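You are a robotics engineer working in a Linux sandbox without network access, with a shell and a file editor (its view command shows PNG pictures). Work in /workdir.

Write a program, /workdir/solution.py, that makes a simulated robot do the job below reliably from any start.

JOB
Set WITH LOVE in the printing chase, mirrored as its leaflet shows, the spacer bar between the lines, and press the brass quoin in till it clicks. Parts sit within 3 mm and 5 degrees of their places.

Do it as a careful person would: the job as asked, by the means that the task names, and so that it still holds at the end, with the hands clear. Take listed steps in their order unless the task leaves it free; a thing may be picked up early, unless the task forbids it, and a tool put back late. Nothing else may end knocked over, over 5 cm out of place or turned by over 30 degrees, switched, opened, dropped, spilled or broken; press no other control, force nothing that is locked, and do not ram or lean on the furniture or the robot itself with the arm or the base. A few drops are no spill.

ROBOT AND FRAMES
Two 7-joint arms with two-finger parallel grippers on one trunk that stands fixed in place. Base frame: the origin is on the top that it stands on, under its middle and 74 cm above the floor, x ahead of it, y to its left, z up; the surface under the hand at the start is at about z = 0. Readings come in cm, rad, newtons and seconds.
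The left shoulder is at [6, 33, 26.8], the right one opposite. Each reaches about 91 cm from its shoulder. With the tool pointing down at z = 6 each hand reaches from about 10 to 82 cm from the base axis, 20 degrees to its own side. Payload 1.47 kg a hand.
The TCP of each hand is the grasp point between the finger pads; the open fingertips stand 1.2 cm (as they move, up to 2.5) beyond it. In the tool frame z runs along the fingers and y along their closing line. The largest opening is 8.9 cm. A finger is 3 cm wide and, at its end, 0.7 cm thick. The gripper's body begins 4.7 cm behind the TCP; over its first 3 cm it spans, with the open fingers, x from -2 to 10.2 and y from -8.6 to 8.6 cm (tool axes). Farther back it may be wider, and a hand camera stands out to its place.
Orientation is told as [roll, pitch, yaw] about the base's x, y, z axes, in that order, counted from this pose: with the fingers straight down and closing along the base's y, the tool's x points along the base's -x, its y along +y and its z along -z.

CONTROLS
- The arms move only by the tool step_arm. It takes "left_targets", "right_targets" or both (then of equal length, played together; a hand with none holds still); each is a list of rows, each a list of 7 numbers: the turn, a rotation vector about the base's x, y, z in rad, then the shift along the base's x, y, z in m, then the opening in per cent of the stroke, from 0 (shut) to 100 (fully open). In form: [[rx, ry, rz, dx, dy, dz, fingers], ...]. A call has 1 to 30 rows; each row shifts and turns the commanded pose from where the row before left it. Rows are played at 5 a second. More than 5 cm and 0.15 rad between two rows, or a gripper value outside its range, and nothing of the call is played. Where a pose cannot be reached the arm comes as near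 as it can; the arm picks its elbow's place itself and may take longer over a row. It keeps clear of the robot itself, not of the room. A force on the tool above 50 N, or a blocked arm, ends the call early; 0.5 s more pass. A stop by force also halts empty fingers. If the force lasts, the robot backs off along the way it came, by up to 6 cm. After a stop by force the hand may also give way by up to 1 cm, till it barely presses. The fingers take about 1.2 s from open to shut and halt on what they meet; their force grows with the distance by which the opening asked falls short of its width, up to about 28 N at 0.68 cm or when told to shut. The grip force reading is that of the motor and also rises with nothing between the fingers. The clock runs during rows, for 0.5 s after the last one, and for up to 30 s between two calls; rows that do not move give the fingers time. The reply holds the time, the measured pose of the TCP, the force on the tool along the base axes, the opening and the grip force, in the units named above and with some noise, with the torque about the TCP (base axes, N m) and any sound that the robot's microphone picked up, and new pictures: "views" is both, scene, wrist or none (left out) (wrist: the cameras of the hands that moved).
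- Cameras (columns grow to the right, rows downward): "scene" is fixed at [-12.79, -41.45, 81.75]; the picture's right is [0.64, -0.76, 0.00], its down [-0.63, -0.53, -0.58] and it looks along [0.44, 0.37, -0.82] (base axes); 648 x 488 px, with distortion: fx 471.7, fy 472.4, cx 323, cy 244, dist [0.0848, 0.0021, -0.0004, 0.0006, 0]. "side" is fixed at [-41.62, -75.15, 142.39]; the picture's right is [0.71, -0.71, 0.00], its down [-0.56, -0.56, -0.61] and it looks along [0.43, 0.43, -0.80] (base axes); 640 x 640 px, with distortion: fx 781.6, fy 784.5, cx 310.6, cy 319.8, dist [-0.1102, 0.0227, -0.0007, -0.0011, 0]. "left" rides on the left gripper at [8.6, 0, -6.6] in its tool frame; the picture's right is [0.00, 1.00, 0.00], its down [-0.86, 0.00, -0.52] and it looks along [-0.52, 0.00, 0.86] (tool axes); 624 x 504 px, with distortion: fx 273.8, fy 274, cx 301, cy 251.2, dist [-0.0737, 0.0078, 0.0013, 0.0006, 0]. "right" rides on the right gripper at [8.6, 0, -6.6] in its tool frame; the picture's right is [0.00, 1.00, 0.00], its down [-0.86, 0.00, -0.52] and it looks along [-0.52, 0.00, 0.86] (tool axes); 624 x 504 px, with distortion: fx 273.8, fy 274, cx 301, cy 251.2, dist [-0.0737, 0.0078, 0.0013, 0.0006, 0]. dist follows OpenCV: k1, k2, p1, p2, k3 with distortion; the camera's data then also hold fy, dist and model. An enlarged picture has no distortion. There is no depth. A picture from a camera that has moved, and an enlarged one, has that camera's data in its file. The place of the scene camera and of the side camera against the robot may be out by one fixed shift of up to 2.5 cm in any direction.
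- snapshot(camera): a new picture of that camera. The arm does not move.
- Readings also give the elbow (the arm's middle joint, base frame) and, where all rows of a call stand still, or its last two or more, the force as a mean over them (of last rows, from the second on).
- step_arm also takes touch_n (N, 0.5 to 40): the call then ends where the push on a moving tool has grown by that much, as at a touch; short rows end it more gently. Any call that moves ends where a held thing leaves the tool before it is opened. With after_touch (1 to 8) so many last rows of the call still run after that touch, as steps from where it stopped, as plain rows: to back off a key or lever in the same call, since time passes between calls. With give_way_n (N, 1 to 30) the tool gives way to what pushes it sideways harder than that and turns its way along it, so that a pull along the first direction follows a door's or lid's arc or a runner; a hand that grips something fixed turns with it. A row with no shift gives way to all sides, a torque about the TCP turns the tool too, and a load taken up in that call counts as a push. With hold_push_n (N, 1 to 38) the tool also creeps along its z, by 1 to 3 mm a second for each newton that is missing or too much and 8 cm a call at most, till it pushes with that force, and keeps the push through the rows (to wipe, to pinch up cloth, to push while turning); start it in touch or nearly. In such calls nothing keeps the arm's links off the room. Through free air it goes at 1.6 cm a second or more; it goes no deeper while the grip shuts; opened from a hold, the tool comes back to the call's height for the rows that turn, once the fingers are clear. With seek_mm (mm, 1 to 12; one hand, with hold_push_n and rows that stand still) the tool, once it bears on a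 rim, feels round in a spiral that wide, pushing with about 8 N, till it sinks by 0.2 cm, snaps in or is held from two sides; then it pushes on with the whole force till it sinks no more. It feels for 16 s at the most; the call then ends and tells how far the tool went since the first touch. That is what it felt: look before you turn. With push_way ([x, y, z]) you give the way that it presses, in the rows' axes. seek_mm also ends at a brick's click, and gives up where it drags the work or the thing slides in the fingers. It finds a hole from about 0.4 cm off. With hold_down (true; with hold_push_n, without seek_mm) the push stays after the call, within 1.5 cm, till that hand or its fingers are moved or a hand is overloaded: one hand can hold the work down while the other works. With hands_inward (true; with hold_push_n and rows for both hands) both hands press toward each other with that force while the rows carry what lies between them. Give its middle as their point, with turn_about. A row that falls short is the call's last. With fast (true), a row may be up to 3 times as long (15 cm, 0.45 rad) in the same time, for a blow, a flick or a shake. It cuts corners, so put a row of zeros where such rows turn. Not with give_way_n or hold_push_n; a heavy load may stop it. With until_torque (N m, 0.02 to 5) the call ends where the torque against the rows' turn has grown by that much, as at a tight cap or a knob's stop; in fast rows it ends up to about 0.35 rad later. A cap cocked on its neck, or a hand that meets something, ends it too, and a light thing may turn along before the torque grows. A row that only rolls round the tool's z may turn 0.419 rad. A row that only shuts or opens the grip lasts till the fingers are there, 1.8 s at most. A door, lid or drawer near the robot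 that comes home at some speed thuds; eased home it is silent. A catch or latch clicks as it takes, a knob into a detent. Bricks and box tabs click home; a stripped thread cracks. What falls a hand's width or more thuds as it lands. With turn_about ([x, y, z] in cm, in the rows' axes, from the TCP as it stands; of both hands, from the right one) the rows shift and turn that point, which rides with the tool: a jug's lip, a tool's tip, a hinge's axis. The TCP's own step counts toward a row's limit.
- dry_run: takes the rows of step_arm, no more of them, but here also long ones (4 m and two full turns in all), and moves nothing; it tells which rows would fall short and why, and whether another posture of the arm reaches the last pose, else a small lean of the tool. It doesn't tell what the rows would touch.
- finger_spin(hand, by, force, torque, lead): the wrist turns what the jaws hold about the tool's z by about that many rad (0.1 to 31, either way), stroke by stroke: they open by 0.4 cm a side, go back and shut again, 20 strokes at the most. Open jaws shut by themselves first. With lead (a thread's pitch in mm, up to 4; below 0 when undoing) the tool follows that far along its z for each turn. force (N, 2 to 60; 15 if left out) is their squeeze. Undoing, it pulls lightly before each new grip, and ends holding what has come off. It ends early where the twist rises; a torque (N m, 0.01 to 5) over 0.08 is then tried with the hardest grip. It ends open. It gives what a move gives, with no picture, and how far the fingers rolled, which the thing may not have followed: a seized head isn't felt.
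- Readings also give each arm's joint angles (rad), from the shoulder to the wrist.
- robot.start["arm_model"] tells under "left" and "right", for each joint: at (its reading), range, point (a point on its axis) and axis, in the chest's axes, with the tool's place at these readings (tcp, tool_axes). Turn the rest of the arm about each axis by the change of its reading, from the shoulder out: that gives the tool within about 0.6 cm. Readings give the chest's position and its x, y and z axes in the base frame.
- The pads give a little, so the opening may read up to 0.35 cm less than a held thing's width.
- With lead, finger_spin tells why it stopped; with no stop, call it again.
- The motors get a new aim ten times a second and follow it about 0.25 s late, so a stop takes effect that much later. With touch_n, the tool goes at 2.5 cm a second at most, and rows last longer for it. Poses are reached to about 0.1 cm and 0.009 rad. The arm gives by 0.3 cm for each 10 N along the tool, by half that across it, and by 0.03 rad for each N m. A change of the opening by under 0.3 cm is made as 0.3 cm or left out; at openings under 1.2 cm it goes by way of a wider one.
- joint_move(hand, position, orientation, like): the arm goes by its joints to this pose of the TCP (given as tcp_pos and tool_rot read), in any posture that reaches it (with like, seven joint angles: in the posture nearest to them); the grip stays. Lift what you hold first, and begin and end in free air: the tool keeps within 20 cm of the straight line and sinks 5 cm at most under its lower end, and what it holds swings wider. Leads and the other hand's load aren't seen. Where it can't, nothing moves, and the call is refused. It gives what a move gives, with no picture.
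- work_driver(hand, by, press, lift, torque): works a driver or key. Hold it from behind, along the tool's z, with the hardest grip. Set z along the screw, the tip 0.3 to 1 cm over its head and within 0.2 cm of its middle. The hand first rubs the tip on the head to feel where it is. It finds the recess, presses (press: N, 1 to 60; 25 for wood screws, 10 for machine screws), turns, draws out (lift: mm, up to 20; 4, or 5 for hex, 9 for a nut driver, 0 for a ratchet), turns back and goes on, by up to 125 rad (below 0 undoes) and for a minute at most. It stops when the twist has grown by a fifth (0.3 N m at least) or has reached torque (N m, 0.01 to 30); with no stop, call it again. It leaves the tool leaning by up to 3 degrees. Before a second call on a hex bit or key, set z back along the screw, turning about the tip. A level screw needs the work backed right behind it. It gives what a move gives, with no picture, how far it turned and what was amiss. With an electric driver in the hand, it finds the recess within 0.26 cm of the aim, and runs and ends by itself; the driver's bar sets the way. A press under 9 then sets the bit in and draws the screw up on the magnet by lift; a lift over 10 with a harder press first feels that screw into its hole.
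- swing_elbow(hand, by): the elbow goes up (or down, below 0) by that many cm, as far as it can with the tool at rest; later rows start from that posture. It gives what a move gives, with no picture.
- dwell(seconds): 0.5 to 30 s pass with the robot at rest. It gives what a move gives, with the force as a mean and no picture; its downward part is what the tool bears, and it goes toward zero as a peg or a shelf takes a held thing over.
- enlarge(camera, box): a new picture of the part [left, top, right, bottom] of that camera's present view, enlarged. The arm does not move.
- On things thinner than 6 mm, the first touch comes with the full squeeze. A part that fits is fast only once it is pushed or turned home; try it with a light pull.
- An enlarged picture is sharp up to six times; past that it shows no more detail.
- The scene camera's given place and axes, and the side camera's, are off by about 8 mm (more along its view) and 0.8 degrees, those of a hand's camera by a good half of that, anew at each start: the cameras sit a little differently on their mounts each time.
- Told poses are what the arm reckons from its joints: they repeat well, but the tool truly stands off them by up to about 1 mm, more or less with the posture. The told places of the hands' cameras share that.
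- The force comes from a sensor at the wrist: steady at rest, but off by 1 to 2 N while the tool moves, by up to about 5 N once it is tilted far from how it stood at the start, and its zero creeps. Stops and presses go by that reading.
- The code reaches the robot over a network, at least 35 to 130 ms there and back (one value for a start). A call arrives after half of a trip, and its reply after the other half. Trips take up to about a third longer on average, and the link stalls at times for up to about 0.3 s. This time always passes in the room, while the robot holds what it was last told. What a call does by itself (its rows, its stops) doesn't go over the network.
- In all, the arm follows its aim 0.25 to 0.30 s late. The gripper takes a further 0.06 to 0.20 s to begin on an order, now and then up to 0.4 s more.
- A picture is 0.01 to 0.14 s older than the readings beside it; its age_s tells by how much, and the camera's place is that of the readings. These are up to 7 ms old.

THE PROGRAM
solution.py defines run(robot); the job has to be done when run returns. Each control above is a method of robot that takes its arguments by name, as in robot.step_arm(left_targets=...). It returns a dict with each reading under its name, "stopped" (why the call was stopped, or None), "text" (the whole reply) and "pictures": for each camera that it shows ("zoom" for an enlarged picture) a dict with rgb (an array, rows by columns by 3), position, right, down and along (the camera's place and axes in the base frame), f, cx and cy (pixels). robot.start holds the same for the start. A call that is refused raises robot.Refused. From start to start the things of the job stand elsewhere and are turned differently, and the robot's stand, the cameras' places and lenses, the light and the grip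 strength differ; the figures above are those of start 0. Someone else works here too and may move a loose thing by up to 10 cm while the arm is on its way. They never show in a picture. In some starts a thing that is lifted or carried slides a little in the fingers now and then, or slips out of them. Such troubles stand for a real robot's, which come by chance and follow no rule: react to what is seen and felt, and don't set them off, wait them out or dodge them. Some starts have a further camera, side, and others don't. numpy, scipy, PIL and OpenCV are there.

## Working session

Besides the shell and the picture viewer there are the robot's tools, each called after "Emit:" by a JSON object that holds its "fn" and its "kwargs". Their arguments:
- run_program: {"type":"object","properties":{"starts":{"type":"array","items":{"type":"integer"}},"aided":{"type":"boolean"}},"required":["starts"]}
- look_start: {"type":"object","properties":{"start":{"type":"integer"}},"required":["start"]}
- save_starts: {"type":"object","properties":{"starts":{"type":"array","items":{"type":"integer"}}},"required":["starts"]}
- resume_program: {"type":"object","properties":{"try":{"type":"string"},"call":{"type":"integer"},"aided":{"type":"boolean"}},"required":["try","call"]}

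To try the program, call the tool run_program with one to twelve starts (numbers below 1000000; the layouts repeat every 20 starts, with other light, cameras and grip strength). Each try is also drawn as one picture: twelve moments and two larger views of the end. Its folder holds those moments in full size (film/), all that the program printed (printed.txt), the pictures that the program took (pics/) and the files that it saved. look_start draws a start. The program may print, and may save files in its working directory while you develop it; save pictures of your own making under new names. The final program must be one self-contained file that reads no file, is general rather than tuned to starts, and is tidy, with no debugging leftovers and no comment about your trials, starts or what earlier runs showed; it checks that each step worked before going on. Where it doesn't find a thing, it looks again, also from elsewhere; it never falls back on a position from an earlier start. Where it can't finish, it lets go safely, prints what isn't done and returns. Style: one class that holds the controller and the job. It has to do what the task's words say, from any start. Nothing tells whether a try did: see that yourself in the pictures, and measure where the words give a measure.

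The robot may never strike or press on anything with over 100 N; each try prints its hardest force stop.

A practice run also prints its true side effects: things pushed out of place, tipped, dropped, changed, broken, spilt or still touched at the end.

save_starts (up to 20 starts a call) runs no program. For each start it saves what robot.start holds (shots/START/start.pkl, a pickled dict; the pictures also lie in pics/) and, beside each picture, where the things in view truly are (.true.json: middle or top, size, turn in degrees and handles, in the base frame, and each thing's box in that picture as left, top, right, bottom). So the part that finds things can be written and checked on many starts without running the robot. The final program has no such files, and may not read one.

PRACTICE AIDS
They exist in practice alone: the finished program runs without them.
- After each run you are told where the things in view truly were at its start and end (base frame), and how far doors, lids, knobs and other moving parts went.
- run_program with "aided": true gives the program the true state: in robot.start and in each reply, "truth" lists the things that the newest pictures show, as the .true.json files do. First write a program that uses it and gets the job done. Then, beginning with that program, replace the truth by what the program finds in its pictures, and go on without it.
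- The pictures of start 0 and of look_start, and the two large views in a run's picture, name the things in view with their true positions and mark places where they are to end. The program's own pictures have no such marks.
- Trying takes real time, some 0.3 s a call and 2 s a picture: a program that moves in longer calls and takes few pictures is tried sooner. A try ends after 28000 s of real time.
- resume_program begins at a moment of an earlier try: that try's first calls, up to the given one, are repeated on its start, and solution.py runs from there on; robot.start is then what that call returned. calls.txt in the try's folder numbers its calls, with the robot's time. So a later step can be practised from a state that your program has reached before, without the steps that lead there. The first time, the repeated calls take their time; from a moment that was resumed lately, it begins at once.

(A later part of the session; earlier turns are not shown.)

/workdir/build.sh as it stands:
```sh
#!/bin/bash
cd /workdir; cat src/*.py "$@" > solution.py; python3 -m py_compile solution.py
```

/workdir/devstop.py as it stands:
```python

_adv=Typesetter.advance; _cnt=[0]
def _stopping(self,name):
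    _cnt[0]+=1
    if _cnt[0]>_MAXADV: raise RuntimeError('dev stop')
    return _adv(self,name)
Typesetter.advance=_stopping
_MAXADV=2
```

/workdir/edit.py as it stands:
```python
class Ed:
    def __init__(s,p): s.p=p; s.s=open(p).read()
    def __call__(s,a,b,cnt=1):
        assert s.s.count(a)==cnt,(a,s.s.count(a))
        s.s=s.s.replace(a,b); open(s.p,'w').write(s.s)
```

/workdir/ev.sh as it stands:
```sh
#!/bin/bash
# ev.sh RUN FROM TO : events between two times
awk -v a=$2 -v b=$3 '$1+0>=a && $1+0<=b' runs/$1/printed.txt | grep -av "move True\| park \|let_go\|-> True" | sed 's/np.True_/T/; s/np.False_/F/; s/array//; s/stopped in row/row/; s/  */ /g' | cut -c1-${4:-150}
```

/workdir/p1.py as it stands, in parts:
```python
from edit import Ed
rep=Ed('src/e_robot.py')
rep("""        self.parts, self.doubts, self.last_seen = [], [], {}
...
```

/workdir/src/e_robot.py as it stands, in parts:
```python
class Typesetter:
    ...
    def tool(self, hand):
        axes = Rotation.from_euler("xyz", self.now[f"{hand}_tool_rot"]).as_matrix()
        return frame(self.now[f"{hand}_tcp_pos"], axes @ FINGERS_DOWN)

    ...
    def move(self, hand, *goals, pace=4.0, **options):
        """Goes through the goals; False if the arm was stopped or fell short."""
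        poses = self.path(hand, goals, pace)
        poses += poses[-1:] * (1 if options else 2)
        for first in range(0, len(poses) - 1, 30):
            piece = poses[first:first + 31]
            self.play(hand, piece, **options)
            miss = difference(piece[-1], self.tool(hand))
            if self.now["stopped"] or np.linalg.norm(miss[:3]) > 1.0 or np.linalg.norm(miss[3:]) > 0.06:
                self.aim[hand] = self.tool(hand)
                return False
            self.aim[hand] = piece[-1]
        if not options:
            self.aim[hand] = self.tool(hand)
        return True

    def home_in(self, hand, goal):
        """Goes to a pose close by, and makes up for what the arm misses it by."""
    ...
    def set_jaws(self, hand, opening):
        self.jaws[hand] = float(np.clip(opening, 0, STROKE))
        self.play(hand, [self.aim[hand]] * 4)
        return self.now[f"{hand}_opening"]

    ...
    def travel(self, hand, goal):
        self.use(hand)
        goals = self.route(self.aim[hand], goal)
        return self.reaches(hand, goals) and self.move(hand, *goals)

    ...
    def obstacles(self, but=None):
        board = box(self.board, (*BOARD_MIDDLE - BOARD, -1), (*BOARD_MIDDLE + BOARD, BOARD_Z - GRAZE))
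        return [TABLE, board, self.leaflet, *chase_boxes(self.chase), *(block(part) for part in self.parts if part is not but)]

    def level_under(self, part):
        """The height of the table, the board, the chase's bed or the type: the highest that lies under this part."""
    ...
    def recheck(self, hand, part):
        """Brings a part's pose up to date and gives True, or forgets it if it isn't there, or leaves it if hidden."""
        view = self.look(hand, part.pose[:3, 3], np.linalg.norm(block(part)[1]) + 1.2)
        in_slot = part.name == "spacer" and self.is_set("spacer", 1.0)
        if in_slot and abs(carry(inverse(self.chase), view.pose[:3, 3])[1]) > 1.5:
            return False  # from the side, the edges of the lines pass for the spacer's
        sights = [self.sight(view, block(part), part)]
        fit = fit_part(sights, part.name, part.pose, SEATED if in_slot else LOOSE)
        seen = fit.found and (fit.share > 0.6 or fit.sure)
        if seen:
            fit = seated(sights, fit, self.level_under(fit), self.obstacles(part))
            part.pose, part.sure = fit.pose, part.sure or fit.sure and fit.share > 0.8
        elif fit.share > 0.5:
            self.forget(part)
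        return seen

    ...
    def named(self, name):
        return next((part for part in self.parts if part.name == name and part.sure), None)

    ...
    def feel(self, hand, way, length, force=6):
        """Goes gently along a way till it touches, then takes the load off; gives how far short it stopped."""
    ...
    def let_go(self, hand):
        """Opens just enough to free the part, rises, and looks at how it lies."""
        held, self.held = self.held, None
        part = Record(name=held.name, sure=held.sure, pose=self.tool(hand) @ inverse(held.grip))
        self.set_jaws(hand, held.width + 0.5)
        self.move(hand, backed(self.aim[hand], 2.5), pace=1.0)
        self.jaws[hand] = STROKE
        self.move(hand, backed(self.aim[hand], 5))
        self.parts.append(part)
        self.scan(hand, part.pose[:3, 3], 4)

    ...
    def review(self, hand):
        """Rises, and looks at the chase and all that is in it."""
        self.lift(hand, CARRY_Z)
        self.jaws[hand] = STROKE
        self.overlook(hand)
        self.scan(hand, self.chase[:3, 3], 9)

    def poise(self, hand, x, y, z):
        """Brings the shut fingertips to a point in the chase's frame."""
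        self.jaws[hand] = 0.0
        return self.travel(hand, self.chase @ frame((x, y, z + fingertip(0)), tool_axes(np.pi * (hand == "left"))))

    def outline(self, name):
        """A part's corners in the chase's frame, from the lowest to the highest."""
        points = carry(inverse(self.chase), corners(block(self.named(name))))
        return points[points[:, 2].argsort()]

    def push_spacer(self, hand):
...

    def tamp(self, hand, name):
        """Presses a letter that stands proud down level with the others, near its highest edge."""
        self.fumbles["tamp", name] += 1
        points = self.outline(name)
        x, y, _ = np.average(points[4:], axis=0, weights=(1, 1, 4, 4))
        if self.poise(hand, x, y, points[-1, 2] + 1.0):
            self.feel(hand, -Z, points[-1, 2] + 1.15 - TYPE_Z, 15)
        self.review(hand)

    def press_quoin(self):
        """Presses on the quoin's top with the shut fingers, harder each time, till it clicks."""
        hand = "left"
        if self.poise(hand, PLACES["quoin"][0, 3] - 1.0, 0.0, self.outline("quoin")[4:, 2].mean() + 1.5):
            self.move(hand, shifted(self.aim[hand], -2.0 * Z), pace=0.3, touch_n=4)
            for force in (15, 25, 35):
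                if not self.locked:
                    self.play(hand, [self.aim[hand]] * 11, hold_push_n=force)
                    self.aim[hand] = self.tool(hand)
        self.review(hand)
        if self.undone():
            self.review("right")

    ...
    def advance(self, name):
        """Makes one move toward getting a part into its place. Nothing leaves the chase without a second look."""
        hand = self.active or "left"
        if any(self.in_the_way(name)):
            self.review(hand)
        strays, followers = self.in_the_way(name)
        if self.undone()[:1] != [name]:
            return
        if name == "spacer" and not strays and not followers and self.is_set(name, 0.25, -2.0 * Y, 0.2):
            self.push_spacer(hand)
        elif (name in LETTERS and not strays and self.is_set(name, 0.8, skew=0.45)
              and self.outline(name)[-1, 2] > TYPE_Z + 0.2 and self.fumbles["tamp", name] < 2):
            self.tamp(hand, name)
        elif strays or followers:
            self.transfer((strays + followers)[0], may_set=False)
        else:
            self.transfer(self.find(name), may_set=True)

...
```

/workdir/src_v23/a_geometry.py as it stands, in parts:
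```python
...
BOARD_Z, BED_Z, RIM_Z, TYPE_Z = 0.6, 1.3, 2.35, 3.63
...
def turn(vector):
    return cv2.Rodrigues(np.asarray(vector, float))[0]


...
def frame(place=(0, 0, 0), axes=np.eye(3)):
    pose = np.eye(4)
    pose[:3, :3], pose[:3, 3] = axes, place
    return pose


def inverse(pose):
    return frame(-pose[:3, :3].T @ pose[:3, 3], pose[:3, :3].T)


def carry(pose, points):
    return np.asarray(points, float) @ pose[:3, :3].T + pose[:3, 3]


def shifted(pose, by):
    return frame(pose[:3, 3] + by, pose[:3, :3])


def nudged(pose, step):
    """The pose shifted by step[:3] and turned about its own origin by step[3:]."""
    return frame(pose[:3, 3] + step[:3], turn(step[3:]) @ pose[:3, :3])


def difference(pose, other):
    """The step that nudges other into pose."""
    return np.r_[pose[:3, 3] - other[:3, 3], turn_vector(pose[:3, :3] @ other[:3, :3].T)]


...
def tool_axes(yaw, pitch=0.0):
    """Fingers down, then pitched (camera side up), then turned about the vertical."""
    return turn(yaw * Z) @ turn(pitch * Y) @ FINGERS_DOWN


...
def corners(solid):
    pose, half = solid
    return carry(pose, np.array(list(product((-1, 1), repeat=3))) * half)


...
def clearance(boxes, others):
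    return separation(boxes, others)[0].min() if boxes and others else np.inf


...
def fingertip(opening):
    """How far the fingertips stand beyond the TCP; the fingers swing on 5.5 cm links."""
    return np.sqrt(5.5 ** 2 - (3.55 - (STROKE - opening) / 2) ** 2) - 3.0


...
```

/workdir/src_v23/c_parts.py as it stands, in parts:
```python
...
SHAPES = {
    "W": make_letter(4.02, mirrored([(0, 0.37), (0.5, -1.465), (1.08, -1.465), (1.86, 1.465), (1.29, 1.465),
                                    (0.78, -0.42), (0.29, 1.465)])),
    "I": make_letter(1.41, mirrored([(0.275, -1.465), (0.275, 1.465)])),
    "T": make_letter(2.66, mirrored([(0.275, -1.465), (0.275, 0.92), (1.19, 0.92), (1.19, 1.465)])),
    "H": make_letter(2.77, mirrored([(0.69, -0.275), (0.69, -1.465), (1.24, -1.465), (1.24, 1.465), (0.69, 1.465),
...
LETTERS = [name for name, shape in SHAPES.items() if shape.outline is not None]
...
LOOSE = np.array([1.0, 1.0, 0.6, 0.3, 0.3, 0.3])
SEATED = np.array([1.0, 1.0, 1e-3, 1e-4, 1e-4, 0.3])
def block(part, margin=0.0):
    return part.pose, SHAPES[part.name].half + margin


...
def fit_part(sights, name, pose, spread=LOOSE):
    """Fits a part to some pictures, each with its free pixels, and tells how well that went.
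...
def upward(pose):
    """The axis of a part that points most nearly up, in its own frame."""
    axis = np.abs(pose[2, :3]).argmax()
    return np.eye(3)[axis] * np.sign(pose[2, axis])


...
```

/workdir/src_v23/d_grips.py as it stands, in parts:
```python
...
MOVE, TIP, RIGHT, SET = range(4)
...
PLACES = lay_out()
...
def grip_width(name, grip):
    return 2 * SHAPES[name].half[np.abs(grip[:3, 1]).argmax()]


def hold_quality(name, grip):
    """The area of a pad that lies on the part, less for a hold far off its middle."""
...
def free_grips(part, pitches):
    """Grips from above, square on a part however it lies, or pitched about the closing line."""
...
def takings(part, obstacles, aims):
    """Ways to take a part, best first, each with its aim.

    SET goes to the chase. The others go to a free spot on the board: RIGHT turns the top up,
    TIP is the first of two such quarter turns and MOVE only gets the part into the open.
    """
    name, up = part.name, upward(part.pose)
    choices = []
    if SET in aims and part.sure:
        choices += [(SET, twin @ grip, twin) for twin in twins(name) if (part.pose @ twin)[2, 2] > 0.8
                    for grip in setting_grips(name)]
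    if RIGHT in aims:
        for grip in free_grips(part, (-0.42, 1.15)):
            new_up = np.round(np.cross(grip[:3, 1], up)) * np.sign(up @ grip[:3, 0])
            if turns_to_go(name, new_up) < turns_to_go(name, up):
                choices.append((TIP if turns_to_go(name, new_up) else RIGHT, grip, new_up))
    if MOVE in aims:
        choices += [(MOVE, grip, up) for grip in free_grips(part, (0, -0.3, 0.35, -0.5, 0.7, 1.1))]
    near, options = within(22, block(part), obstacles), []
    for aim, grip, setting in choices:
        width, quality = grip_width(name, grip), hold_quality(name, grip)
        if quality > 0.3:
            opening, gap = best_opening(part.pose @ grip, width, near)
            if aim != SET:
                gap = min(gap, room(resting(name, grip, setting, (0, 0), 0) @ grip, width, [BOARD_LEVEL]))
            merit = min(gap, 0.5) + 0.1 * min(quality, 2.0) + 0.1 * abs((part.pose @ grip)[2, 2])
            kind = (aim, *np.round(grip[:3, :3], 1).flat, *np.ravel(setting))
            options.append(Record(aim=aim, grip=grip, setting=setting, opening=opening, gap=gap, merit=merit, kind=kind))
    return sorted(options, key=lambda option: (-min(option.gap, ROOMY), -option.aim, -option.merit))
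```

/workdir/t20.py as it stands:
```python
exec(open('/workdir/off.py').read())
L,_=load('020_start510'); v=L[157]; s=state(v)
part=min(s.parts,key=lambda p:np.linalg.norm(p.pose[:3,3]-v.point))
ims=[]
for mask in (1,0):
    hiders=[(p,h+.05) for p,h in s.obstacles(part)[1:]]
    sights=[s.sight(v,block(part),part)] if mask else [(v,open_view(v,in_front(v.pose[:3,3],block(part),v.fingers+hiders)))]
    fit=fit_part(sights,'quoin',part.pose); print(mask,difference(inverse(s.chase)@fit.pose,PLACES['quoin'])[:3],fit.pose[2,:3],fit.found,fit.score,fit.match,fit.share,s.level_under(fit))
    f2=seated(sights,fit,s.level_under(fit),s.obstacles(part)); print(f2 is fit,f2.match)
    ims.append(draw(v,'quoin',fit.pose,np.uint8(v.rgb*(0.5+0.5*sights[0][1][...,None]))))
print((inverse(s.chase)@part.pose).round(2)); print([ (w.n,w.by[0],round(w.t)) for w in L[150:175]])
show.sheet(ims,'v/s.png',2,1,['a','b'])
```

View /workdir/v/s.png

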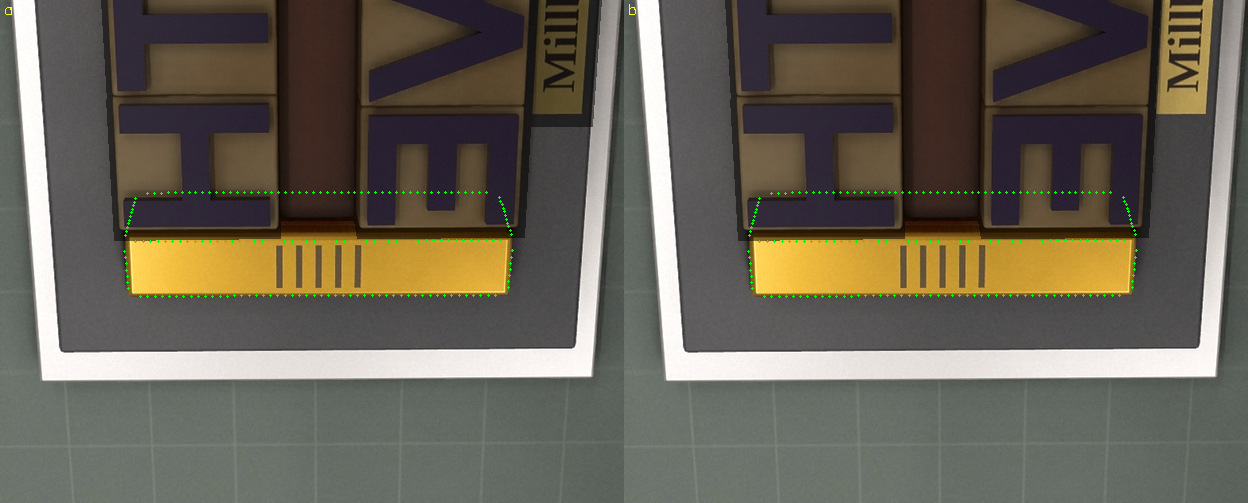

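```bash
cd /workdir && cat >> t20.py <<'E'
up, way = upward(fit.pose), fit.pose[:3, 3] - v.pose[:3, 3]
drop = fit.pose[2, 3] - s.level_under(fit) - np.abs(up) @ SHAPES['quoin'].half
lean = np.cross(fit.pose[:3, :3] @ up, Z)
g = fit_part(sights,'quoin', nudged(fit.pose, np.r_[-way * drop / way[2], lean]), SEATED)
print(drop,lean,g.found,g.match,g.score,g.share,difference(inverse(s.chase)@g.pose,PLACES['quoin'])[:3],clearance([block(g)],s.obstacles(part)))
g = fit_part(sights,'quoin', part.pose, SEATED); print(g.found,g.match,g.score,g.share,difference(inverse(s.chase)@g.pose,PLACES['quoin'])[:3])
E
python t20.py | tail -2; grep -ah "recheck #[0-9]* quoin off" runs/02[03]*/printed.txt | awk '{gsub(/[][]/," "); if ($6*$6+$7*$7<1) print $6,$7,$8,"|",$9,$10,$11}' | tr '\n' ';'
```

```text
0.17655373531375562 [ 0.23  -0.009  0.   ] True 58 9.856419416666917 0.6665163472378806 [-0.014 -0.029 -0.003] -0.019849984559717926
True 62 9.85910174555039 0.6668923493568044 [-0.015 -0.013 -0.004]
-0.05 0.05 -0.01 | 0.01 -0.06 -0.41;-0.02 -0.01 -0.01 | 0.2 -0.19 -0.4;-0.07 0.05 -0.01 | 0.12 -0.06 -0.14;-0.02 -0.01 -0.01 | 0.28 -0.07 -0.19;-0.09 -0.06 -0.01 | -0.01 -0.15 0.06;-0.03 -0.01 -0.01 | 0.14 -0.06 -0.12;-0.07 0.04 -0. | -0.02 -0.03 0.23;-0.02 -0. -0. | 0.1 -0.05 0.15;-0.05 0.03 -0.01 | 0.03 -0.08 -0.5;-0.01 -0.02 0. | 0.17 -0. -0.82;-0.06 0.04 -0. | 0.04 -0.04 -0.07;-0.01 -0.02 -0. | 0.22 -0.13 -0.28;-0.06 0.03 -0.02 | -0.07 -0.25 -0.03;-0.01 -0.02 0. | 0.04 0.02 -0.32;-0.06 0.05 -0.01 | -0.14 -0.11 -0.18;-0.01 -0.01 -0.01 | 0.16 -0.2 -0.38;-0.05 0.03 -0. | 0.08 -0.05 -0.4;-0.01 -0.04 0. | 0.23 -0.14 -0.61;-0.02 0.02 0. | -0.02 0.03 -0.63;-0.02 0. 0.02 | 0.13 0.18 -0.82;-0.06 0.02 -0.01 | 0.09 -0.13 -0.18;-0.02 -0. -0.01 | 0.25 -0.09 -0.25;-0.04 0.03 -0. | 0.06 -0.05 -0.21;-0.02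 -0.01 -0. | 0.2 -0.04 -0.25;-0.06 -0.07 -0.01 | 0.11 -0.18 -0.44;-0.02 -0.03 -0.01 | 0.25 -0.21 -0.48;-0.07 0.04 -0.01 | -0.03 -0.08 0.91;-0.02 -0.02 -0.01 | 0.15 -0.08 0.68;0.06 0.04 0.03 | 0.27 0.33 0.24;-0.02 -0.01 -0. | 0.23 -0.01 -0.52;-0.07 0.04 -0.01 | -0.3 -0.24 -0.36;-0.02 0.01 -0.01 | -0.01 -0.08 -0.47;0.09 -0.11 0.71 | -7.37 0.27 1.16;-0.08 0.02 -0. | 0.06 -0.08 -0.43;-0.08 -0.09 0. | -0.04 -0.04 -0.3;
```

```bash
cd /workdir && python - <<'E'
from edit import Ed
rep=Ed('src/e_robot.py')
rep("""        fit = fit_part(sights, part.name, part.pose, SEATED if in_slot else LOOSE)
""","""        fit = fit_part(sights, part.name, part.pose, SEATED if in_slot or part.name == "quoin" and self.locked else LOOSE)
""")
rep("""                    self.aim[hand] = self.tool(hand)
        self.review(hand)
""","""                    self.aim[hand] = self.tool(hand)
        if self.locked:
            self.named("quoin").pose = self.chase @ PLACES["quoin"]
        self.review(hand)
""")
E
sed 's/_MAXADV=2/_MAXADV=30/' devstop.py > v/stop30.py; python mkresume.py 023_start458 1693.9 v/stop30.py
```

```text
call 1228
```

Emit:
{"fn": "resume_program", "kwargs": {"try": "023_start458", "call": 1228, "aided": true}}

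```text
start 458: the program ran to its end; ended at 2457 s after 605 calls; force stops 0; side effects: none; picture: runs/024_start458/film.png
truly, at the start (base frame, cm): wooden w letter middle [26.0, 34.8, 1.8], turned -165.0 degrees; wooden i letter middle [30.5, -18.8, 1.8], turned 87.0 degrees; wooden t letter middle [13.9, -11.2, 1.5], turned -167.0 degrees; wooden h letter middle [37.9, 33.1, 1.8], turned -26.0 degrees; wooden l letter middle [18.0, -27.9, 1.8], turned -2.0 degrees; wooden o letter middle [14.0, 17.3, 1.5], turned -10.0 degrees; wooden v letter middle [27.9, -24.2, 1.8], turned 7.0 degrees; wooden e letter middle [33.1, 16.7, 1.8], turned -11.0 degrees; brown spacer bar middle [35.0, -19.0, 1.3], turned -90.0 degrees; brass spring quoin middle [35.0, 25.0, 1.6], turned 0.0 degrees; greeting leaflet middle [51.9, -6.6, 13.3], turned -88.0 degrees; type project board middle [27.0, 3.0, 0.3], turned -90.0 degrees; iron printing chase middle [25.0, 3.0, 1.5], turned -90.0 degrees; wooden u letter middle [20.0, -19.3, 1.8], turned -88.0 degrees; tea towel middle [34.5, -68.6, 1.6], its own corners [[32.0, -61.3, 0.1], [21.7, -70.9, 0.1], [46.2, -73.9, 0.4], [39.3, -57.0, 0.2]], 28% lying open
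truly, at the end (base frame, cm): wooden w letter middle [27.5, -1.2, 2.5], turned -90.0 degrees; wooden i letter middle [27.5, 1.5, 2.5], turned -90.0 degrees; wooden t letter middle [27.5, 3.5, 2.5], turned -91.0 degrees; wooden h letter middle [27.5, 6.3, 3.0], turned 89.0 degrees; wooden l letter middle [22.6, -2.1, 2.5], turned -90.0 degrees; wooden o letter middle [22.6, 0.6, 2.5], turned 90.0 degrees; wooden v letter middle [22.6, 3.6, 2.5], turned -90.0 degrees; wooden e letter middle [22.7, 6.4, 2.5], turned -91.0 degrees; brown spacer bar middle [25.0, 2.2, 2.0], turned -91.0 degrees; brass spring quoin middle [27.8, 21.8, 1.6], turned 90.0 degrees; tea towel middle [34.5, -68.6, 1.6], its own corners [[32.0, -61.3, 0.1], [21.7, -70.9, 0.1], [46.2, -73.9, 0.4], [39.3, -57.0, 0.2]], 28% lying open; sealed card blank case middle [54.0, 76.0, 4.7], turned -93.0 degrees; wooden y letter middle [20.0, 32.1, 1.8], turned -89.0 degrees; wooden u letter middle [20.0, -19.3, 1.8], turned -88.0 degrees
```

```bash
cd /workdir && ./ev.sh 024_start458 0 1900 190 | grep -av "recheck #[0-9]* [A-GI-Za-pr-z][a-z]* off\| chase #\|DRY" | head -50
```

```text
1693.9 advance H
1693.9 tamp left H
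1699.5 move False row 8 (left hand) at [-3.18 2.83 7.01] miss [ 0.08 0.02 1.1 0.11 0. -0.06] F [-1.5, 1.3, 3.2] open 0.0
1700.7 review left
1702.0 overlook left
1703.9 recheck #2 quoin off [-0.03 0.04 0.01 0.18 0.05 0.24]
1703.9 recheck #11 H off [ 0.03 -0.11 0.5 21.37 -0.4 -0.18]
1703.9 advance H
1703.9 review left
1709.9 overlook left
1711.6 recheck #23 H off [ 0.02 -0.11 0.48 21.39 -0.3 -0.15]
1711.6 recheck #24 quoin off [-0.03 0.03 0.01 0.2 0.05 0.38]
1711.6 tamp left H
1722.0 move False row 8 (left hand) at [-3.23 2.86 7. ] miss [ 0.11 -0.07 1.13 0.51 -0.11 -0. ] F [-1.1, 1.0, 3.0] open 0.0
1723.2 review left
1724.5 overlook left
1726.5 recheck #36 H off [ 0.02 -0.11 0.48 21.27 -0.3 -0.13]
1726.5 recheck #37 quoin off [-0.03 0.03 0. 0.16 0.05 0.31]
1726.5 advance H
1726.5 review left
1731.8 overlook left
1733.5 recheck #49 H off [ 0.01 -0.11 0.48 21.28 -0.25 -0.14]
1733.5 recheck #50 quoin off [-0.03 0.05 0. 0.18 0.05 0.31]
1733.5 plan <quoin [25.22 8.42 2.28] yaw -89.5 tilt 0.0> (left, <aim0 open 8.9 gap 0.23 grip [-1.2 0. 1.94]>, [27.89 21.98 1.6 ] yaw 90.0 tilt 0.0)
1755.2 recheck #58 H off [ 0.1 -0.09 0.44 21.97 -0.13 0.4 ]
1755.2 recheck #59 quoin off [ 0.08 -0.05 0.03 0.19 0.35 0.08]
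1766.4 held #61 True (T, ([-0.02, -0.03, 0. , -0.45, 1.83, 0.37])) open 7.88
1766.4 set_aside left [27.89 21.98 1.6 ] yaw 90.0 tilt 0.0
1774.0 held #62 True (T, ([-0.12, 0.03, 0.01, -0.11, -0.12, -0.11])) open 7.88
1784.9 advance H
1784.9 plan <H [27.58 6.19 2.95] yaw 90.5 tilt 21.9> (left, <aim0 open 4.4 gap -0.41 grip [ 0. -2.1 2.25]>, [27.91 15.98 1.77] yaw 180.0 tilt 0.0)
1807.9 recheck #73 H off [-0.01 -0.04 0.46 21.32 0.93 0.31]
1814.2 move False row 7 (left hand) at [-3.2 3.62 6.11] miss [ 0.07 -0.07 0.33 -0.21 -0.09 0.07] F [-0.2, 1.0, 1.8] open 4.32
1817.3 recheck #84 H off [-0.03 -0.04 0.44 21.72 1.42 0.42]
1817.3 advance H
1817.3 plan <H [27.58 6.27 2.87] yaw 90.8 tilt 21.9> (left, <aim0 open 3.8 gap -0.43 grip [1.2 0. 2.8]>, [27.91 15.98 1.77] yaw 90.0 tilt 0.0)
1847.0 recheck #94 H off [ 0.01 -0.1 0.47 21.5 0.11 -0.13]
1852.4 move False row 6 (left hand) at [-4.49 1. 6.41] miss [-0.33 0.02 0.87 0.04 0.34 -0.07] F [-0.3, 1.5, 2.9] open 3.85
1855.5 recheck #105 H off [-0.01 0.06 0.51 23.4 -0.23 -1.19]
1855.5 advance H
1855.5 plan <H [27.72 6.22 2.96] yaw 89.0 tilt 23.4> (left, <aim0 open 4.4 gap -0.36 grip [ 0. -0.3 3.06]>, [27.87 27.98 1.77] yaw -0.0 tilt 0.0)
1878.4 recheck #115 H off [-0.01 0.01 0.45 22.78 -0.1 -0.92]
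1884.8 move False row 8 (left hand) at [-3.33 1.62 6.14] miss [ 0.07 0.02 0.29 -0.37 0.06 0.06] F [0.4, 0.3, 1.1] open 4.32
1887.7 recheck #126 H off [-0.02 -0. 0.44 22.99 0.07 -0.72]
1887.7 advance H
1887.7 plan <H [27.71 6.27 2.92] yaw 89.5 tilt 22.9> (left, <aim0 open 4.4 gap -0.44 grip [ 0. -1.98 2.35]>, [27.91 15.98 1.77] yaw -0.0 tilt 0.0)
Stopped: too many attempts at H.
Not set: H, quoin - the quoin is not locked.
cpu 452 views 423
 
```

```bash
cd /workdir && python - <<'E'
from edit import Ed
rep=Ed('src/e_robot.py')
s=rep.s
a=s.index("    def tamp(self"); b=s.index("    def press_quoin(self):")
rep(s[a:b],'''    def square_up(self, hand, name):
        """Pinches a letter that is wedged aslant in its line between upright fingers, which lets it drop home."""
        self.fumbles["pinch", name] += 1
        width, x = 2 * SHAPES[name].half[1], max(self.outline(name)[:, 0].mean(), PLACES["quoin"][0, 3] + 2.55)
        if self.poise(hand, x, PLACES[name][1, 3], 6.0, width + 1.0) and self.feel(hand, -Z, 3.05) < 0.4:
            self.set_jaws(hand, width - 1.0)
            self.set_jaws(hand, width + 0.5)
        self.review(hand)

''')
rep('''    def poise(self, hand, x, y, z):
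        """Brings the shut fingertips to a point in the chase's frame."""
        self.jaws[hand] = 0.0
        return self.travel(hand, self.chase @ frame((x, y, z + fingertip(0)), tool_axes(np.pi * (hand == "left"))))
''','''    def poise(self, hand, x, y, z, opening=0.0):
        """Brings the fingertips to a point in the chase's frame, closing across the lines."""
        self.jaws[hand] = opening
        goal = self.chase @ frame((x, y, z + fingertip(opening)), tool_axes(np.pi * (hand == "left")))
        return self.travel(hand, goal) and self.home_in(hand, goal)
''')
rep('''        """A part's corners in the chase's frame, from the lowest to the highest."""
        points = carry(inverse(self.chase), corners(block(self.named(name))))
        return points[points[:, 2].argsort()]
''','''        """A part's corners in the chase's frame."""
        return carry(inverse(self.chase), corners(block(self.named(name))))
''')
rep('self.outline("quoin")[4:, 2].mean() + 1.5):\n            self.move(hand, shifted(self.aim[hand], -2.0 * Z)','self.outline("quoin")[:, 2].max() + 1.5):\n            self.move(hand, shifted(self.aim[hand], -2.2 * Z)')
rep('''              and self.outline(name)[-1, 2] > TYPE_Z + 0.2 and self.fumbles["tamp", name] < 2):
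            self.tamp(hand, name)''','''              and np.ptp(self.outline(name)[:, 1]) > 2 * SHAPES[name].half[1] + 0.2 and self.fumbles["pinch", name] < 2):
            self.square_up(hand, name)''')
E
sed -i "s/'tamp'/'square_up'/" devlog.py; python mkresume.py 023_start458 1693.9 v/stop30.py
```

```text
call 1228
```

Emit:
{"fn": "resume_program", "kwargs": {"try": "023_start458", "call": 1228, "aided": true}}

```text
start 458: the program ran to its end; ended at 2421 s after 633 calls; force stops 0; side effects: none; picture: runs/025_start458/film.png
truly, at the start (base frame, cm): wooden w letter middle [26.0, 34.8, 1.8], turned -165.0 degrees; wooden i letter middle [30.5, -18.8, 1.8], turned 87.0 degrees; wooden t letter middle [13.9, -11.2, 1.5], turned -167.0 degrees; wooden h letter middle [37.9, 33.1, 1.8], turned -26.0 degrees; wooden l letter middle [18.0, -27.9, 1.8], turned -2.0 degrees; wooden o letter middle [14.0, 17.3, 1.5], turned -10.0 degrees; wooden v letter middle [27.9, -24.2, 1.8], turned 7.0 degrees; wooden e letter middle [33.1, 16.7, 1.8], turned -11.0 degrees; brown spacer bar middle [35.0, -19.0, 1.3], turned -90.0 degrees; brass spring quoin middle [35.0, 25.0, 1.6], turned 0.0 degrees; greeting leaflet middle [51.9, -6.6, 13.3], turned -88.0 degrees; type project board middle [27.0, 3.0, 0.3], turned -90.0 degrees; iron printing chase middle [25.0, 3.0, 1.5], turned -90.0 degrees; wooden u letter middle [20.0, -19.3, 1.8], turned -88.0 degrees; tea towel middle [34.5, -68.6, 1.6], its own corners [[32.0, -61.3, 0.1], [21.7, -70.9, 0.1], [46.2, -73.9, 0.4], [39.3, -57.0, 0.2]], 28% lying open
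truly, at the end (base frame, cm): wooden w letter middle [27.5, -1.2, 2.5], turned -90.0 degrees; wooden i letter middle [27.5, 1.5, 2.5], turned -90.0 degrees; wooden t letter middle [27.5, 3.5, 2.5], turned -90.0 degrees; wooden h letter middle [27.6, 6.3, 3.0], turned 90.0 degrees; wooden l letter middle [22.6, -2.1, 2.5], turned -90.0 degrees; wooden o letter middle [22.6, 0.6, 2.5], turned 90.0 degrees; wooden v letter middle [22.6, 3.6, 2.5], turned -90.0 degrees; wooden e letter middle [22.7, 6.4, 2.5], turned -91.0 degrees; brown spacer bar middle [25.0, 2.2, 2.0], turned -91.0 degrees; brass spring quoin middle [27.9, 21.7, 1.6], turned 90.0 degrees; tea towel middle [34.5, -68.6, 1.6], its own corners [[32.0, -61.3, 0.1], [21.7, -70.9, 0.1], [46.2, -73.9, 0.4], [39.3, -57.0, 0.2]], 28% lying open; sealed card blank case middle [54.0, 76.0, 4.7], turned -93.0 degrees; wooden y letter middle [20.0, 32.1, 1.8], turned -89.0 degrees; wooden u letter middle [20.0, -19.3, 1.8], turned -88.0 degrees
```

```bash
cd /workdir && ./ev.sh 025_start458 0 1900 190 | grep -av "recheck #[0-9]* [A-GI-Za-pr-z][a-z]* off\| chase #\|DRY" | head -40
```

```text
1693.9 advance H
1693.9 square_up left H
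1706.5 review left
1707.7 overlook left
1709.7 recheck #2 quoin off [-0.03 -0.07 0. 0.15 0.05 0.2 ]
1709.7 recheck #11 H off [ 0.01 0.12 0.51 23.63 -0.39 -0.36]
1709.7 advance H
1709.7 review left
1716.9 overlook left
1718.6 recheck #23 H off [ 0.01 0.13 0.51 23.64 -0.4 -0.31]
1718.6 recheck #24 quoin off [-0.02 -0.05 0.01 0.2 0.06 0.37]
1718.6 square_up left H
1736.8 review left
1738.1 overlook left
1740.0 recheck #36 H off [-0. 0.14 0.52 23.9 -0.32 0.1 ]
1740.0 recheck #37 quoin off [-0.03 -0.07 0. 0.16 0.04 0.25]
1740.0 advance H
1740.0 review left
1747.5 overlook left
1749.2 recheck #49 H off [ 0. 0.13 0.54 23.9 -0.41 0.09]
1749.2 recheck #50 quoin off [-0.03 -0.07 0. 0.19 0.01 0.27]
1749.2 plan <quoin [25.12 8.42 2.29] yaw -89.6 tilt 0.0> (left, <aim0 open 8.9 gap 0.22 grip [-1.2 0. 1.94]>, [27.89 21.98 1.6 ] yaw 90.0 tilt 0.0)
1776.1 recheck #58 H off [ 0.04 0.15 0.53 24.46 0.08 0.53]
1776.1 recheck #59 quoin off [ 0.08 -0.05 0.03 0.18 0.32 0.03]
1787.6 held #61 True (T, ([ 0.15, -0.12, -0.07, -0.57, 2.31, 0.36])) open 7.88
1787.6 set_aside left [27.89 21.98 1.6 ] yaw 90.0 tilt 0.0
1795.0 held #62 True (T, ([-0.3 , 0.11, 0.23, -0.01, -0.12, -0.06])) open 7.88
1805.8 advance H
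1805.8 plan <H [27.81 6.27 3.03] yaw 90.7 tilt 24.4> (left, <aim0 open 4.4 gap -0.34 grip [ 0. -0.3 3.06]>, [27.87 27.98 1.77] yaw -0.0 tilt 0.0)
1823.8 recheck #73 H off [ 0.01 0.1 0.49 23.73 0.14 0.34]
1830.1 move False row 7 (left hand) at [-3.19 1.64 6.14] miss [ 0.04 -0.08 0.27 -0.12 0.22 0.12] F [0.0, 0.5, 1.2] open 4.39
1833.2 recheck #84 H off [ 0.01 0.1 0.48 23.79 0.1 0.26]
1833.2 advance H
1833.2 plan <H [27.8 6.26 2.95] yaw 90.4 tilt 23.7> (left, <aim0 open 4.4 gap -0.38 grip [ 0. -2.1 2.25]>, [27.91 15.98 1.77] yaw 180.0 tilt 0.0)
1858.2 recheck #94 H off [-0.05 0.2 0.5 24.04 1.34 0.64]
1865.1 move False row 8 (left hand) at [-3.19 3.64 6.17] miss [-0.01 -0.11 0.3 -0.2 0.16 -0.15] F [0.2, 1.2, 2.0] open 4.37
1868.2 recheck #105 H off [-0.06 0.22 0.49 24.2 1.67 0.7 ]
1868.2 advance H
1868.2 plan <H [27.82 6.31 2.94] yaw 91.2 tilt 24.4> (left, <aim0 open 4.4 gap -0.43 grip [ 0. -1.98 2.35]>, [27.91 15.98 1.77] yaw -0.0 tilt 0.0)
1891.1 recheck #115 H off [ 0.02 0.08 0.46 23.4 0.27 0.1 ]
```

```bash
cd /workdir && python - <<'E'
from edit import Ed
rep=Ed('src/e_robot.py')
s=rep.s
a=s.index("    def square_up(self"); b=s.index("    def press_quoin(self):")
rep(s[a:b],'')
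s=rep.s
a=s.index("        elif (name in LETTERS and not strays"); b=s.index("        elif strays or followers:")
rep(s[a:b],'')
rep('''    def poise(self, hand, x, y, z, opening=0.0):
        """Brings the fingertips to a point in the chase's frame, closing across the lines."""
        self.jaws[hand] = opening
        goal = self.chase @ frame((x, y, z + fingertip(opening)), tool_axes(np.pi * (hand == "left")))
''','''    def poise(self, hand, x, y, z):
        """Brings the shut fingertips to a point in the chase's frame."""
        self.jaws[hand] = 0.0
        goal = self.chase @ frame((x, y, z + fingertip(0)), tool_axes(np.pi * (hand == "left")))
''')
rep("""self.set_jaws(hand, held.width + 0.5)""","""self.set_jaws(hand, max(held.width, self.now[f"{hand}_opening"]) + 0.5)""")
rep=Ed('src/d_grips.py')
rep("""(0, -0.3, 0.35, -0.5, 0.7, 1.1))]
""","""(0, -0.3, 0.35, -0.5, 0.7, 1.1))]
        lean = np.cross(up, part.pose[2, :3])
        if name in LETTERS and 0.1 < np.linalg.norm(lean) < 0.55:  # wedged aslant, it may leave room for upright fingers only
            choices += [(MOVE, frame(axes=turn(lean)) @ grip, up) for grip in free_grips(part, (0,))]
""")
rep("""        width, quality = grip_width(name, grip), hold_quality(name, grip)
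""","""        width, quality = 2 * np.abs(grip[:3, 1]) @ SHAPES[name].half, hold_quality(name, grip)
""")
rep("""            merit = min(gap, 0.5) + 0.1 * min(quality, 2.0) + 0.1 * abs((part.pose @ grip)[2, 2])
""","""            merit = min(gap, 0.5) + 0.1 * min(quality, 2.0) + 0.1 * abs((part.pose @ grip)[2, 2]) - width + grip_width(name, grip)
""")
E
sed -i "s/'square_up',//" devlog.py; python mkresume.py 023_start458 1693.9 v/stop30.py
```

```text
call 1228
```

Emit:
{"fn": "resume_program", "kwargs": {"try": "023_start458", "call": 1228, "aided": true}}

```text
start 458: the program ran to its end; ended at 1893 s after 192 calls; force stops 0; side effects: none; picture: runs/026_start458/film.png
truly, at the start (base frame, cm): wooden w letter middle [26.0, 34.8, 1.8], turned -165.0 degrees; wooden i letter middle [30.5, -18.8, 1.8], turned 87.0 degrees; wooden t letter middle [13.9, -11.2, 1.5], turned -167.0 degrees; wooden h letter middle [37.9, 33.1, 1.8], turned -26.0 degrees; wooden l letter middle [18.0, -27.9, 1.8], turned -2.0 degrees; wooden o letter middle [14.0, 17.3, 1.5], turned -10.0 degrees; wooden v letter middle [27.9, -24.2, 1.8], turned 7.0 degrees; wooden e letter middle [33.1, 16.7, 1.8], turned -11.0 degrees; brown spacer bar middle [35.0, -19.0, 1.3], turned -90.0 degrees; brass spring quoin middle [35.0, 25.0, 1.6], turned 0.0 degrees; greeting leaflet middle [51.9, -6.6, 13.3], turned -88.0 degrees; type project board middle [27.0, 3.0, 0.3], turned -90.0 degrees; iron printing chase middle [25.0, 3.0, 1.5], turned -90.0 degrees; wooden u letter middle [20.0, -19.3, 1.8], turned -88.0 degrees; tea towel middle [34.5, -68.6, 1.6], its own corners [[32.0, -61.3, 0.1], [21.7, -70.9, 0.1], [46.2, -73.9, 0.4], [39.3, -57.0, 0.2]],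 28% lying open
truly, at the end (base frame, cm): wooden w letter middle [27.5, -1.2, 2.5], turned -90.0 degrees; wooden i letter middle [27.4, 1.5, 2.5], turned -90.0 degrees; wooden t letter middle [27.4, 3.5, 2.5], turned -90.0 degrees; wooden h letter middle [27.4, 6.2, 2.5], turned 90.0 degrees; wooden l letter middle [22.6, -2.1, 2.5], turned -90.0 degrees; wooden o letter middle [22.6, 0.6, 2.5], turned 90.0 degrees; wooden v letter middle [22.6, 3.6, 2.5], turned -90.0 degrees; wooden e letter middle [22.6, 6.3, 2.5], turned -90.0 degrees; brown spacer bar middle [25.0, 2.2, 2.0], turned -90.0 degrees; brass spring quoin middle [25.0, 8.4, 2.3], turned 90.0 degrees; tea towel middle [34.5, -68.6, 1.6], its own corners [[32.0, -61.3, 0.1], [21.7, -70.9, 0.1], [46.2, -73.9, 0.4], [39.3, -57.0, 0.2]], 28% lying open; sealed card blank case middle [54.0, 76.0, 4.7], turned -93.0 degrees; wooden y letter middle [20.0, 32.1, 1.8], turned -89.0 degrees; wooden u letter middle [20.0, -19.3, 1.8], turned -88.0 degrees
```

```bash
cd /workdir && ./ev.sh 026_start458 0 2100 190 | grep -av "recheck #[0-9]* [A-GI-Za-pr-z][a-z]* off\| chase #\|DRY" | head -50
```

```text
1693.9 advance H
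1693.9 plan <H [27.54 6.16 2.96] yaw 89.7 tilt 21.5> (left, <aim0 open 4.5 gap 0.27 grip [ 0.77 -0.94 2.44]>, [27.89 21.98 1.77] yaw 134.5 tilt 21.0)
1704.6 recheck #1 quoin off [ 0. 0. -0. 0. 0. 0.]
1704.6 recheck #9 H off [ 0.01 -0.11 0.48 21.41 -0.12 -0.03]
1704.6 recheck #12 quoin off [ 0. 0. -0. 0. 0. 0.]
1704.6 advance H
1704.6 review left
1710.6 overlook left
1713.1 recheck #15 quoin off [-0.03 0.03 0. 0.17 0.04 0.28]
1713.1 recheck #24 H off [ 0.02 -0.12 0.49 21.4 -0.46 -0.15]
1713.1 plan <quoin [25.22 8.42 2.29] yaw -89.5 tilt 0.0> (left, <aim0 open 8.9 gap 0.23 grip [-1.2 0. 1.94]>, [27.89 21.98 1.6 ] yaw 90.0 tilt 0.0)
1731.3 recheck #32 H off [ 0.1 -0.08 0.45 22.06 -0.13 0.34]
1731.3 recheck #33 quoin off [ 0.09 -0.05 0.03 0.19 0.33 0.05]
1742.4 held #35 True (T, ([ 0.21, -0.12, -0.14, -0.37, 2.17, 0.22])) open 7.93
1742.4 set_aside left [27.89 21.98 1.6 ] yaw 90.0 tilt 0.0
1749.9 held #36 True (T, ([-0.12, 0.16, 0.06, 0.12, 0.95, -0.13])) open 7.93
1754.8 move False row 12 (left hand at [-17.86 2.71 3.55] miss [ 0. 0.01 0.2 -0. -0.11 0.01] F [0.5, -0.1, 0.4] open 7.93
1760.5 advance H
1760.5 plan <H [27.59 6.18 2.93] yaw 90.4 tilt 22.0> (left, <aim0 open 4.5 gap 0.27 grip [ 0.52 -1.03 2.61]>, [27.91 15.98 1.77] yaw 89.9 tilt 21.4)
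1773.7 recheck #47 H off [ 0. -0.11 0.46 21.45 0.07 -0.05]
1784.8 held #49 True (T, ([-0.01, 0.15, 0.18, -0.41, -0.02, 0.53])) open 3.28
1784.8 set_aside left [27.91 15.98 1.77] yaw 89.9 tilt 21.4
1788.0 held #50 True (T, ([-0.02, 0.07, -0.03, -0.24, -0.11, 0.15])) open 3.28
1792.8 move False row 11 (left hand at [-13.57 2.5 5.12] miss [ 0.03 -0.05 0.14 0.11 0. -0. ] F [0.3, 0.3, 1.2] open 3.25
1798.5 advance H
1798.5 plan <H [28.18 15.99 1.76] yaw 90.6 tilt 0.0> (left, <aim3 open 4.8 gap 0.80 grip [ 0.47 -0. 2.54]>, [27.65 6.24 2.45] yaw 90.2 tilt 0.2)
1811.3 held #56 True (T, ([-0.06, 0.1 , 0.06, -0.16, 0.07, -0.03])) open 3.2
1811.3 set_in left [0. 0. 0.] yaw 180.0 tilt 0.0
1814.3 held #57 True (T, ([ 0.05, 0.04, -0.04, -0. , 0.16, -0. ])) open 3.2
1818.9 move False row 9 (left hand) at [-4.04 2.74 6.15] miss [ 0.08 -0.09 0.23 0. 0. 0. ] F [0.1, 0.2, 0.6] open 3.2
1832.5 recheck #61 H off [ 0. -0.1 0.02 0.24 0.09 -0.14]
1832.5 advance quoin
1832.5 plan <quoin [27.97 21.97 1.6 ] yaw 89.3 tilt 0.0> (left, <aim3 open 8.9 gap 0.52 grip [ 1.17 -0. 1.84]>, [25.2 8.39 2.29] yaw 90.2 tilt 0.3)
1845.3 held #65 True (T, ([ 0.05, 0.11, 0.02, -0.01, 2.76, 0.13])) open 7.88
1845.3 set_in left [0. 0. 0.] yaw 180.0 tilt 0.0
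1848.9 held #66 True (T, ([ 0.02, 0.03, 0.01, 0.06, 0.43, -0.05])) open 7.88
1859.4 move False row 5 (left hand) at [-6.73 -0.12 4.3 ] miss [ 0.03 0.07 0.14 -0.11 -0. -0. ] F [-0.4, 1.2, 1.1] open 7.88
1865.1 recheck #70 H off [-0.02 -0.08 0. 0.07 0.03 -0.02]
1865.1 recheck #71 quoin off [-0.06 0.05 0. 0.07 -0.03 0.35]
1865.1 press_quoin
1875.1 move False row 7 (left hand) at [-6.43 0.08 5.94] miss [0.06 0.06 0.91 0. 0. 0. ] F [-0.1, 0.5, 0.9] open 0.0
1875.1 PUSH 15 [25.27, 9.3, 5.78] [-4.2, 5.6, 15.5] snap
1877.8 review left
1879.0 overlook left
1881.3 recheck #83 H off [-0.01 -0.08 0.01 0.16 0.06 0.01]
1881.3 recheck #84 quoin off [-0. -0.01 0.01 0.16 0.06 0.19]
WITH LOVE is set and the quoin is locked.
cpu 48 views 86
 
```

```bash
cd /workdir && python mkresume.py 023_start456 1538.9 v/stop30.py; cp solution.py v/r456.py; python mkresume.py 023_start445 1219.3 v/stop30.py; cp solution.py v/r445.py; python mkresume.py 023_start440 1363.3 v/stop30.py
```

```text
call 1142
call 992
call 987
```

Emit:
{"fn": "resume_program", "kwargs": {"try": "023_start440", "call": 987, "aided": true}}

```text
start 440: the program ran to its end; ended at 1977 s after 665 calls; force stops 0; side effects: none; picture: runs/027_start440/film.png
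truly, at the start (base frame, cm): wooden w letter middle [32.3, 29.5, 1.8], turned -99.0 degrees; wooden i letter middle [35.4, -4.1, 1.8], turned 27.0 degrees; wooden t letter middle [14.6, -10.9, 1.7], turned 157.0 degrees; wooden h letter middle [38.9, 24.5, 1.8], turned -11.0 degrees; wooden l letter middle [14.6, -24.0, 1.7], turned 129.0 degrees; wooden o letter middle [14.4, -0.5, 1.7], turned 130.0 degrees; wooden v letter middle [38.7, -25.4, 1.8], turned -89.0 degrees; wooden e letter middle [41.2, 12.7, 1.2], turned -95.0 degrees; brown spacer bar middle [35.0, -24.0, 1.3], turned -90.0 degrees; brass spring quoin middle [35.0, 20.0, 1.6], turned 0.0 degrees; greeting leaflet middle [55.7, 1.3, 13.3], turned -87.0 degrees; iron printing chase middle [25.0, -2.0, 1.5], turned -90.0 degrees; type project board middle [27.0, -2.0, 0.3], turned -90.0 degrees; tea towel middle [34.5, -73.6, 1.6], its own corners [[32.0, -66.3, 0.1], [21.7, -75.9, 0.1], [46.2, -78.9, 0.4], [39.3, -62.0, 0.2]], 28% lying open; wooden u letter middle [20.0, -24.3, 1.8], turned -88.0 degrees; wooden y letter middle [20.0, 27.1, 1.8], turned -89.0 degrees
truly, at the end (base frame, cm): wooden w letter middle [27.5, -6.1, 2.5], turned -90.0 degrees; wooden i letter middle [27.5, -3.4, 2.5], turned -90.0 degrees; wooden t letter middle [27.5, -1.3, 2.5], turned -90.0 degrees; wooden h letter middle [27.5, 1.4, 2.5], turned 90.0 degrees; wooden l letter middle [22.7, -7.0, 2.5], turned -90.0 degrees; wooden o letter middle [22.6, -4.4, 2.5], turned -90.0 degrees; wooden v letter middle [22.7, -1.3, 2.5], turned -90.0 degrees; wooden e letter middle [22.7, 1.4, 2.5], turned -90.0 degrees; brown spacer bar middle [25.1, -2.8, 2.0], turned -90.0 degrees; brass spring quoin middle [25.3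, -4.2, 4.6], turned -99.0 degrees; tea towel middle [34.5, -73.6, 1.6], its own corners [[32.0, -66.3, 0.1], [21.7, -75.9, 0.1], [46.2, -78.9, 0.4], [39.3, -62.0, 0.2]], 28% lying open; sealed card blank case middle [54.0, 71.0, 4.7], turned -93.0 degrees; wooden y letter middle [20.0, 27.1, 1.8], turned -89.0 degrees; wooden u letter middle [20.0, -24.2, 1.8], turned -88.0 degrees
```

```bash
cd /workdir && cp v/r445.py solution.py
```

```text
(no output)
```

Emit:
{"fn": "resume_program", "kwargs": {"try": "023_start445", "call": 992, "aided": true}}

```text
start 445: the program ran to its end; ended at 1444 s after 518 calls; force stops 0; side effects: none; picture: runs/028_start445/film.png
truly, at the start (base frame, cm): wooden w letter middle [38.3, 39.4, 1.2], turned 173.0 degrees; wooden i letter middle [32.5, -15.9, 1.8], turned -92.0 degrees; wooden t letter middle [31.9, -9.4, 1.8], turned -54.0 degrees; wooden h letter middle [25.0, 25.3, 1.8], turned -87.0 degrees; wooden l letter middle [4.3, -17.6, 1.2], turned -26.0 degrees; wooden o letter middle [16.5, 20.8, 1.2], turned -73.0 degrees; wooden v letter middle [29.7, -27.2, 1.8], turned 172.0 degrees; wooden e letter middle [40.9, 14.2, 1.8], turned -20.0 degrees; brown spacer bar middle [40.0, -19.0, 1.3], turned -90.0 degrees; brass spring quoin middle [40.0, 25.0, 1.6], turned 0.0 degrees; greeting leaflet middle [59.6, 6.8, 13.3], turned -84.0 degrees; iron printing chase middle [30.0, 3.0, 1.5], turned -90.0 degrees; type project board middle [32.0, 3.0, 0.3], turned -90.0 degrees; wooden u letter middle [25.0, -19.3, 1.8], turned -88.0 degrees; wooden y letter middle [25.0, 32.1, 1.8], turned -89.0 degrees; tea towel middle [39.5, -68.6, 1.6], its own corners [[37.0, -61.3, 0.1], [26.7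, -70.9, 0.1], [51.2, -73.9, 0.4], [44.3, -57.0, 0.2]], 28% lying open
truly, at the end (base frame, cm): wooden w letter middle [32.5, -1.2, 2.5], turned -90.0 degrees; wooden i letter middle [32.5, 1.5, 2.5], turned 90.0 degrees; wooden t letter middle [32.5, 3.6, 2.5], turned -90.0 degrees; wooden h letter middle [32.5, 6.3, 2.5], turned 90.0 degrees; wooden l letter middle [27.6, -2.0, 2.5], turned -90.0 degrees; wooden o letter middle [27.6, 0.6, 2.5], turned 90.0 degrees; wooden v letter middle [27.6, 3.6, 2.5], turned -90.0 degrees; wooden e letter middle [27.7, 6.4, 2.5], turned -90.0 degrees; brown spacer bar middle [30.1, 2.2, 2.0], turned -90.0 degrees; brass spring quoin middle [31.1, 1.6, 4.6], turned -90.0 degrees; tea towel middle [39.5, -68.6, 1.6], its own corners [[37.0, -61.3, 0.1], [26.7, -70.9, 0.1], [51.2, -73.9, 0.4], [44.3, -57.0, 0.2]], 28% lying open; wooden y letter middle [25.0, 32.1, 1.8], turned -89.0 degrees; sealed card blank case middle [59.0, 76.0, 4.7], turned -93.0 degrees; wooden u letter middle [25.0, -19.3, 1.8], turned -88.0 degrees
```

```bash
cd /workdir && cp v/r456.py solution.py
```

```text
(no output)
```

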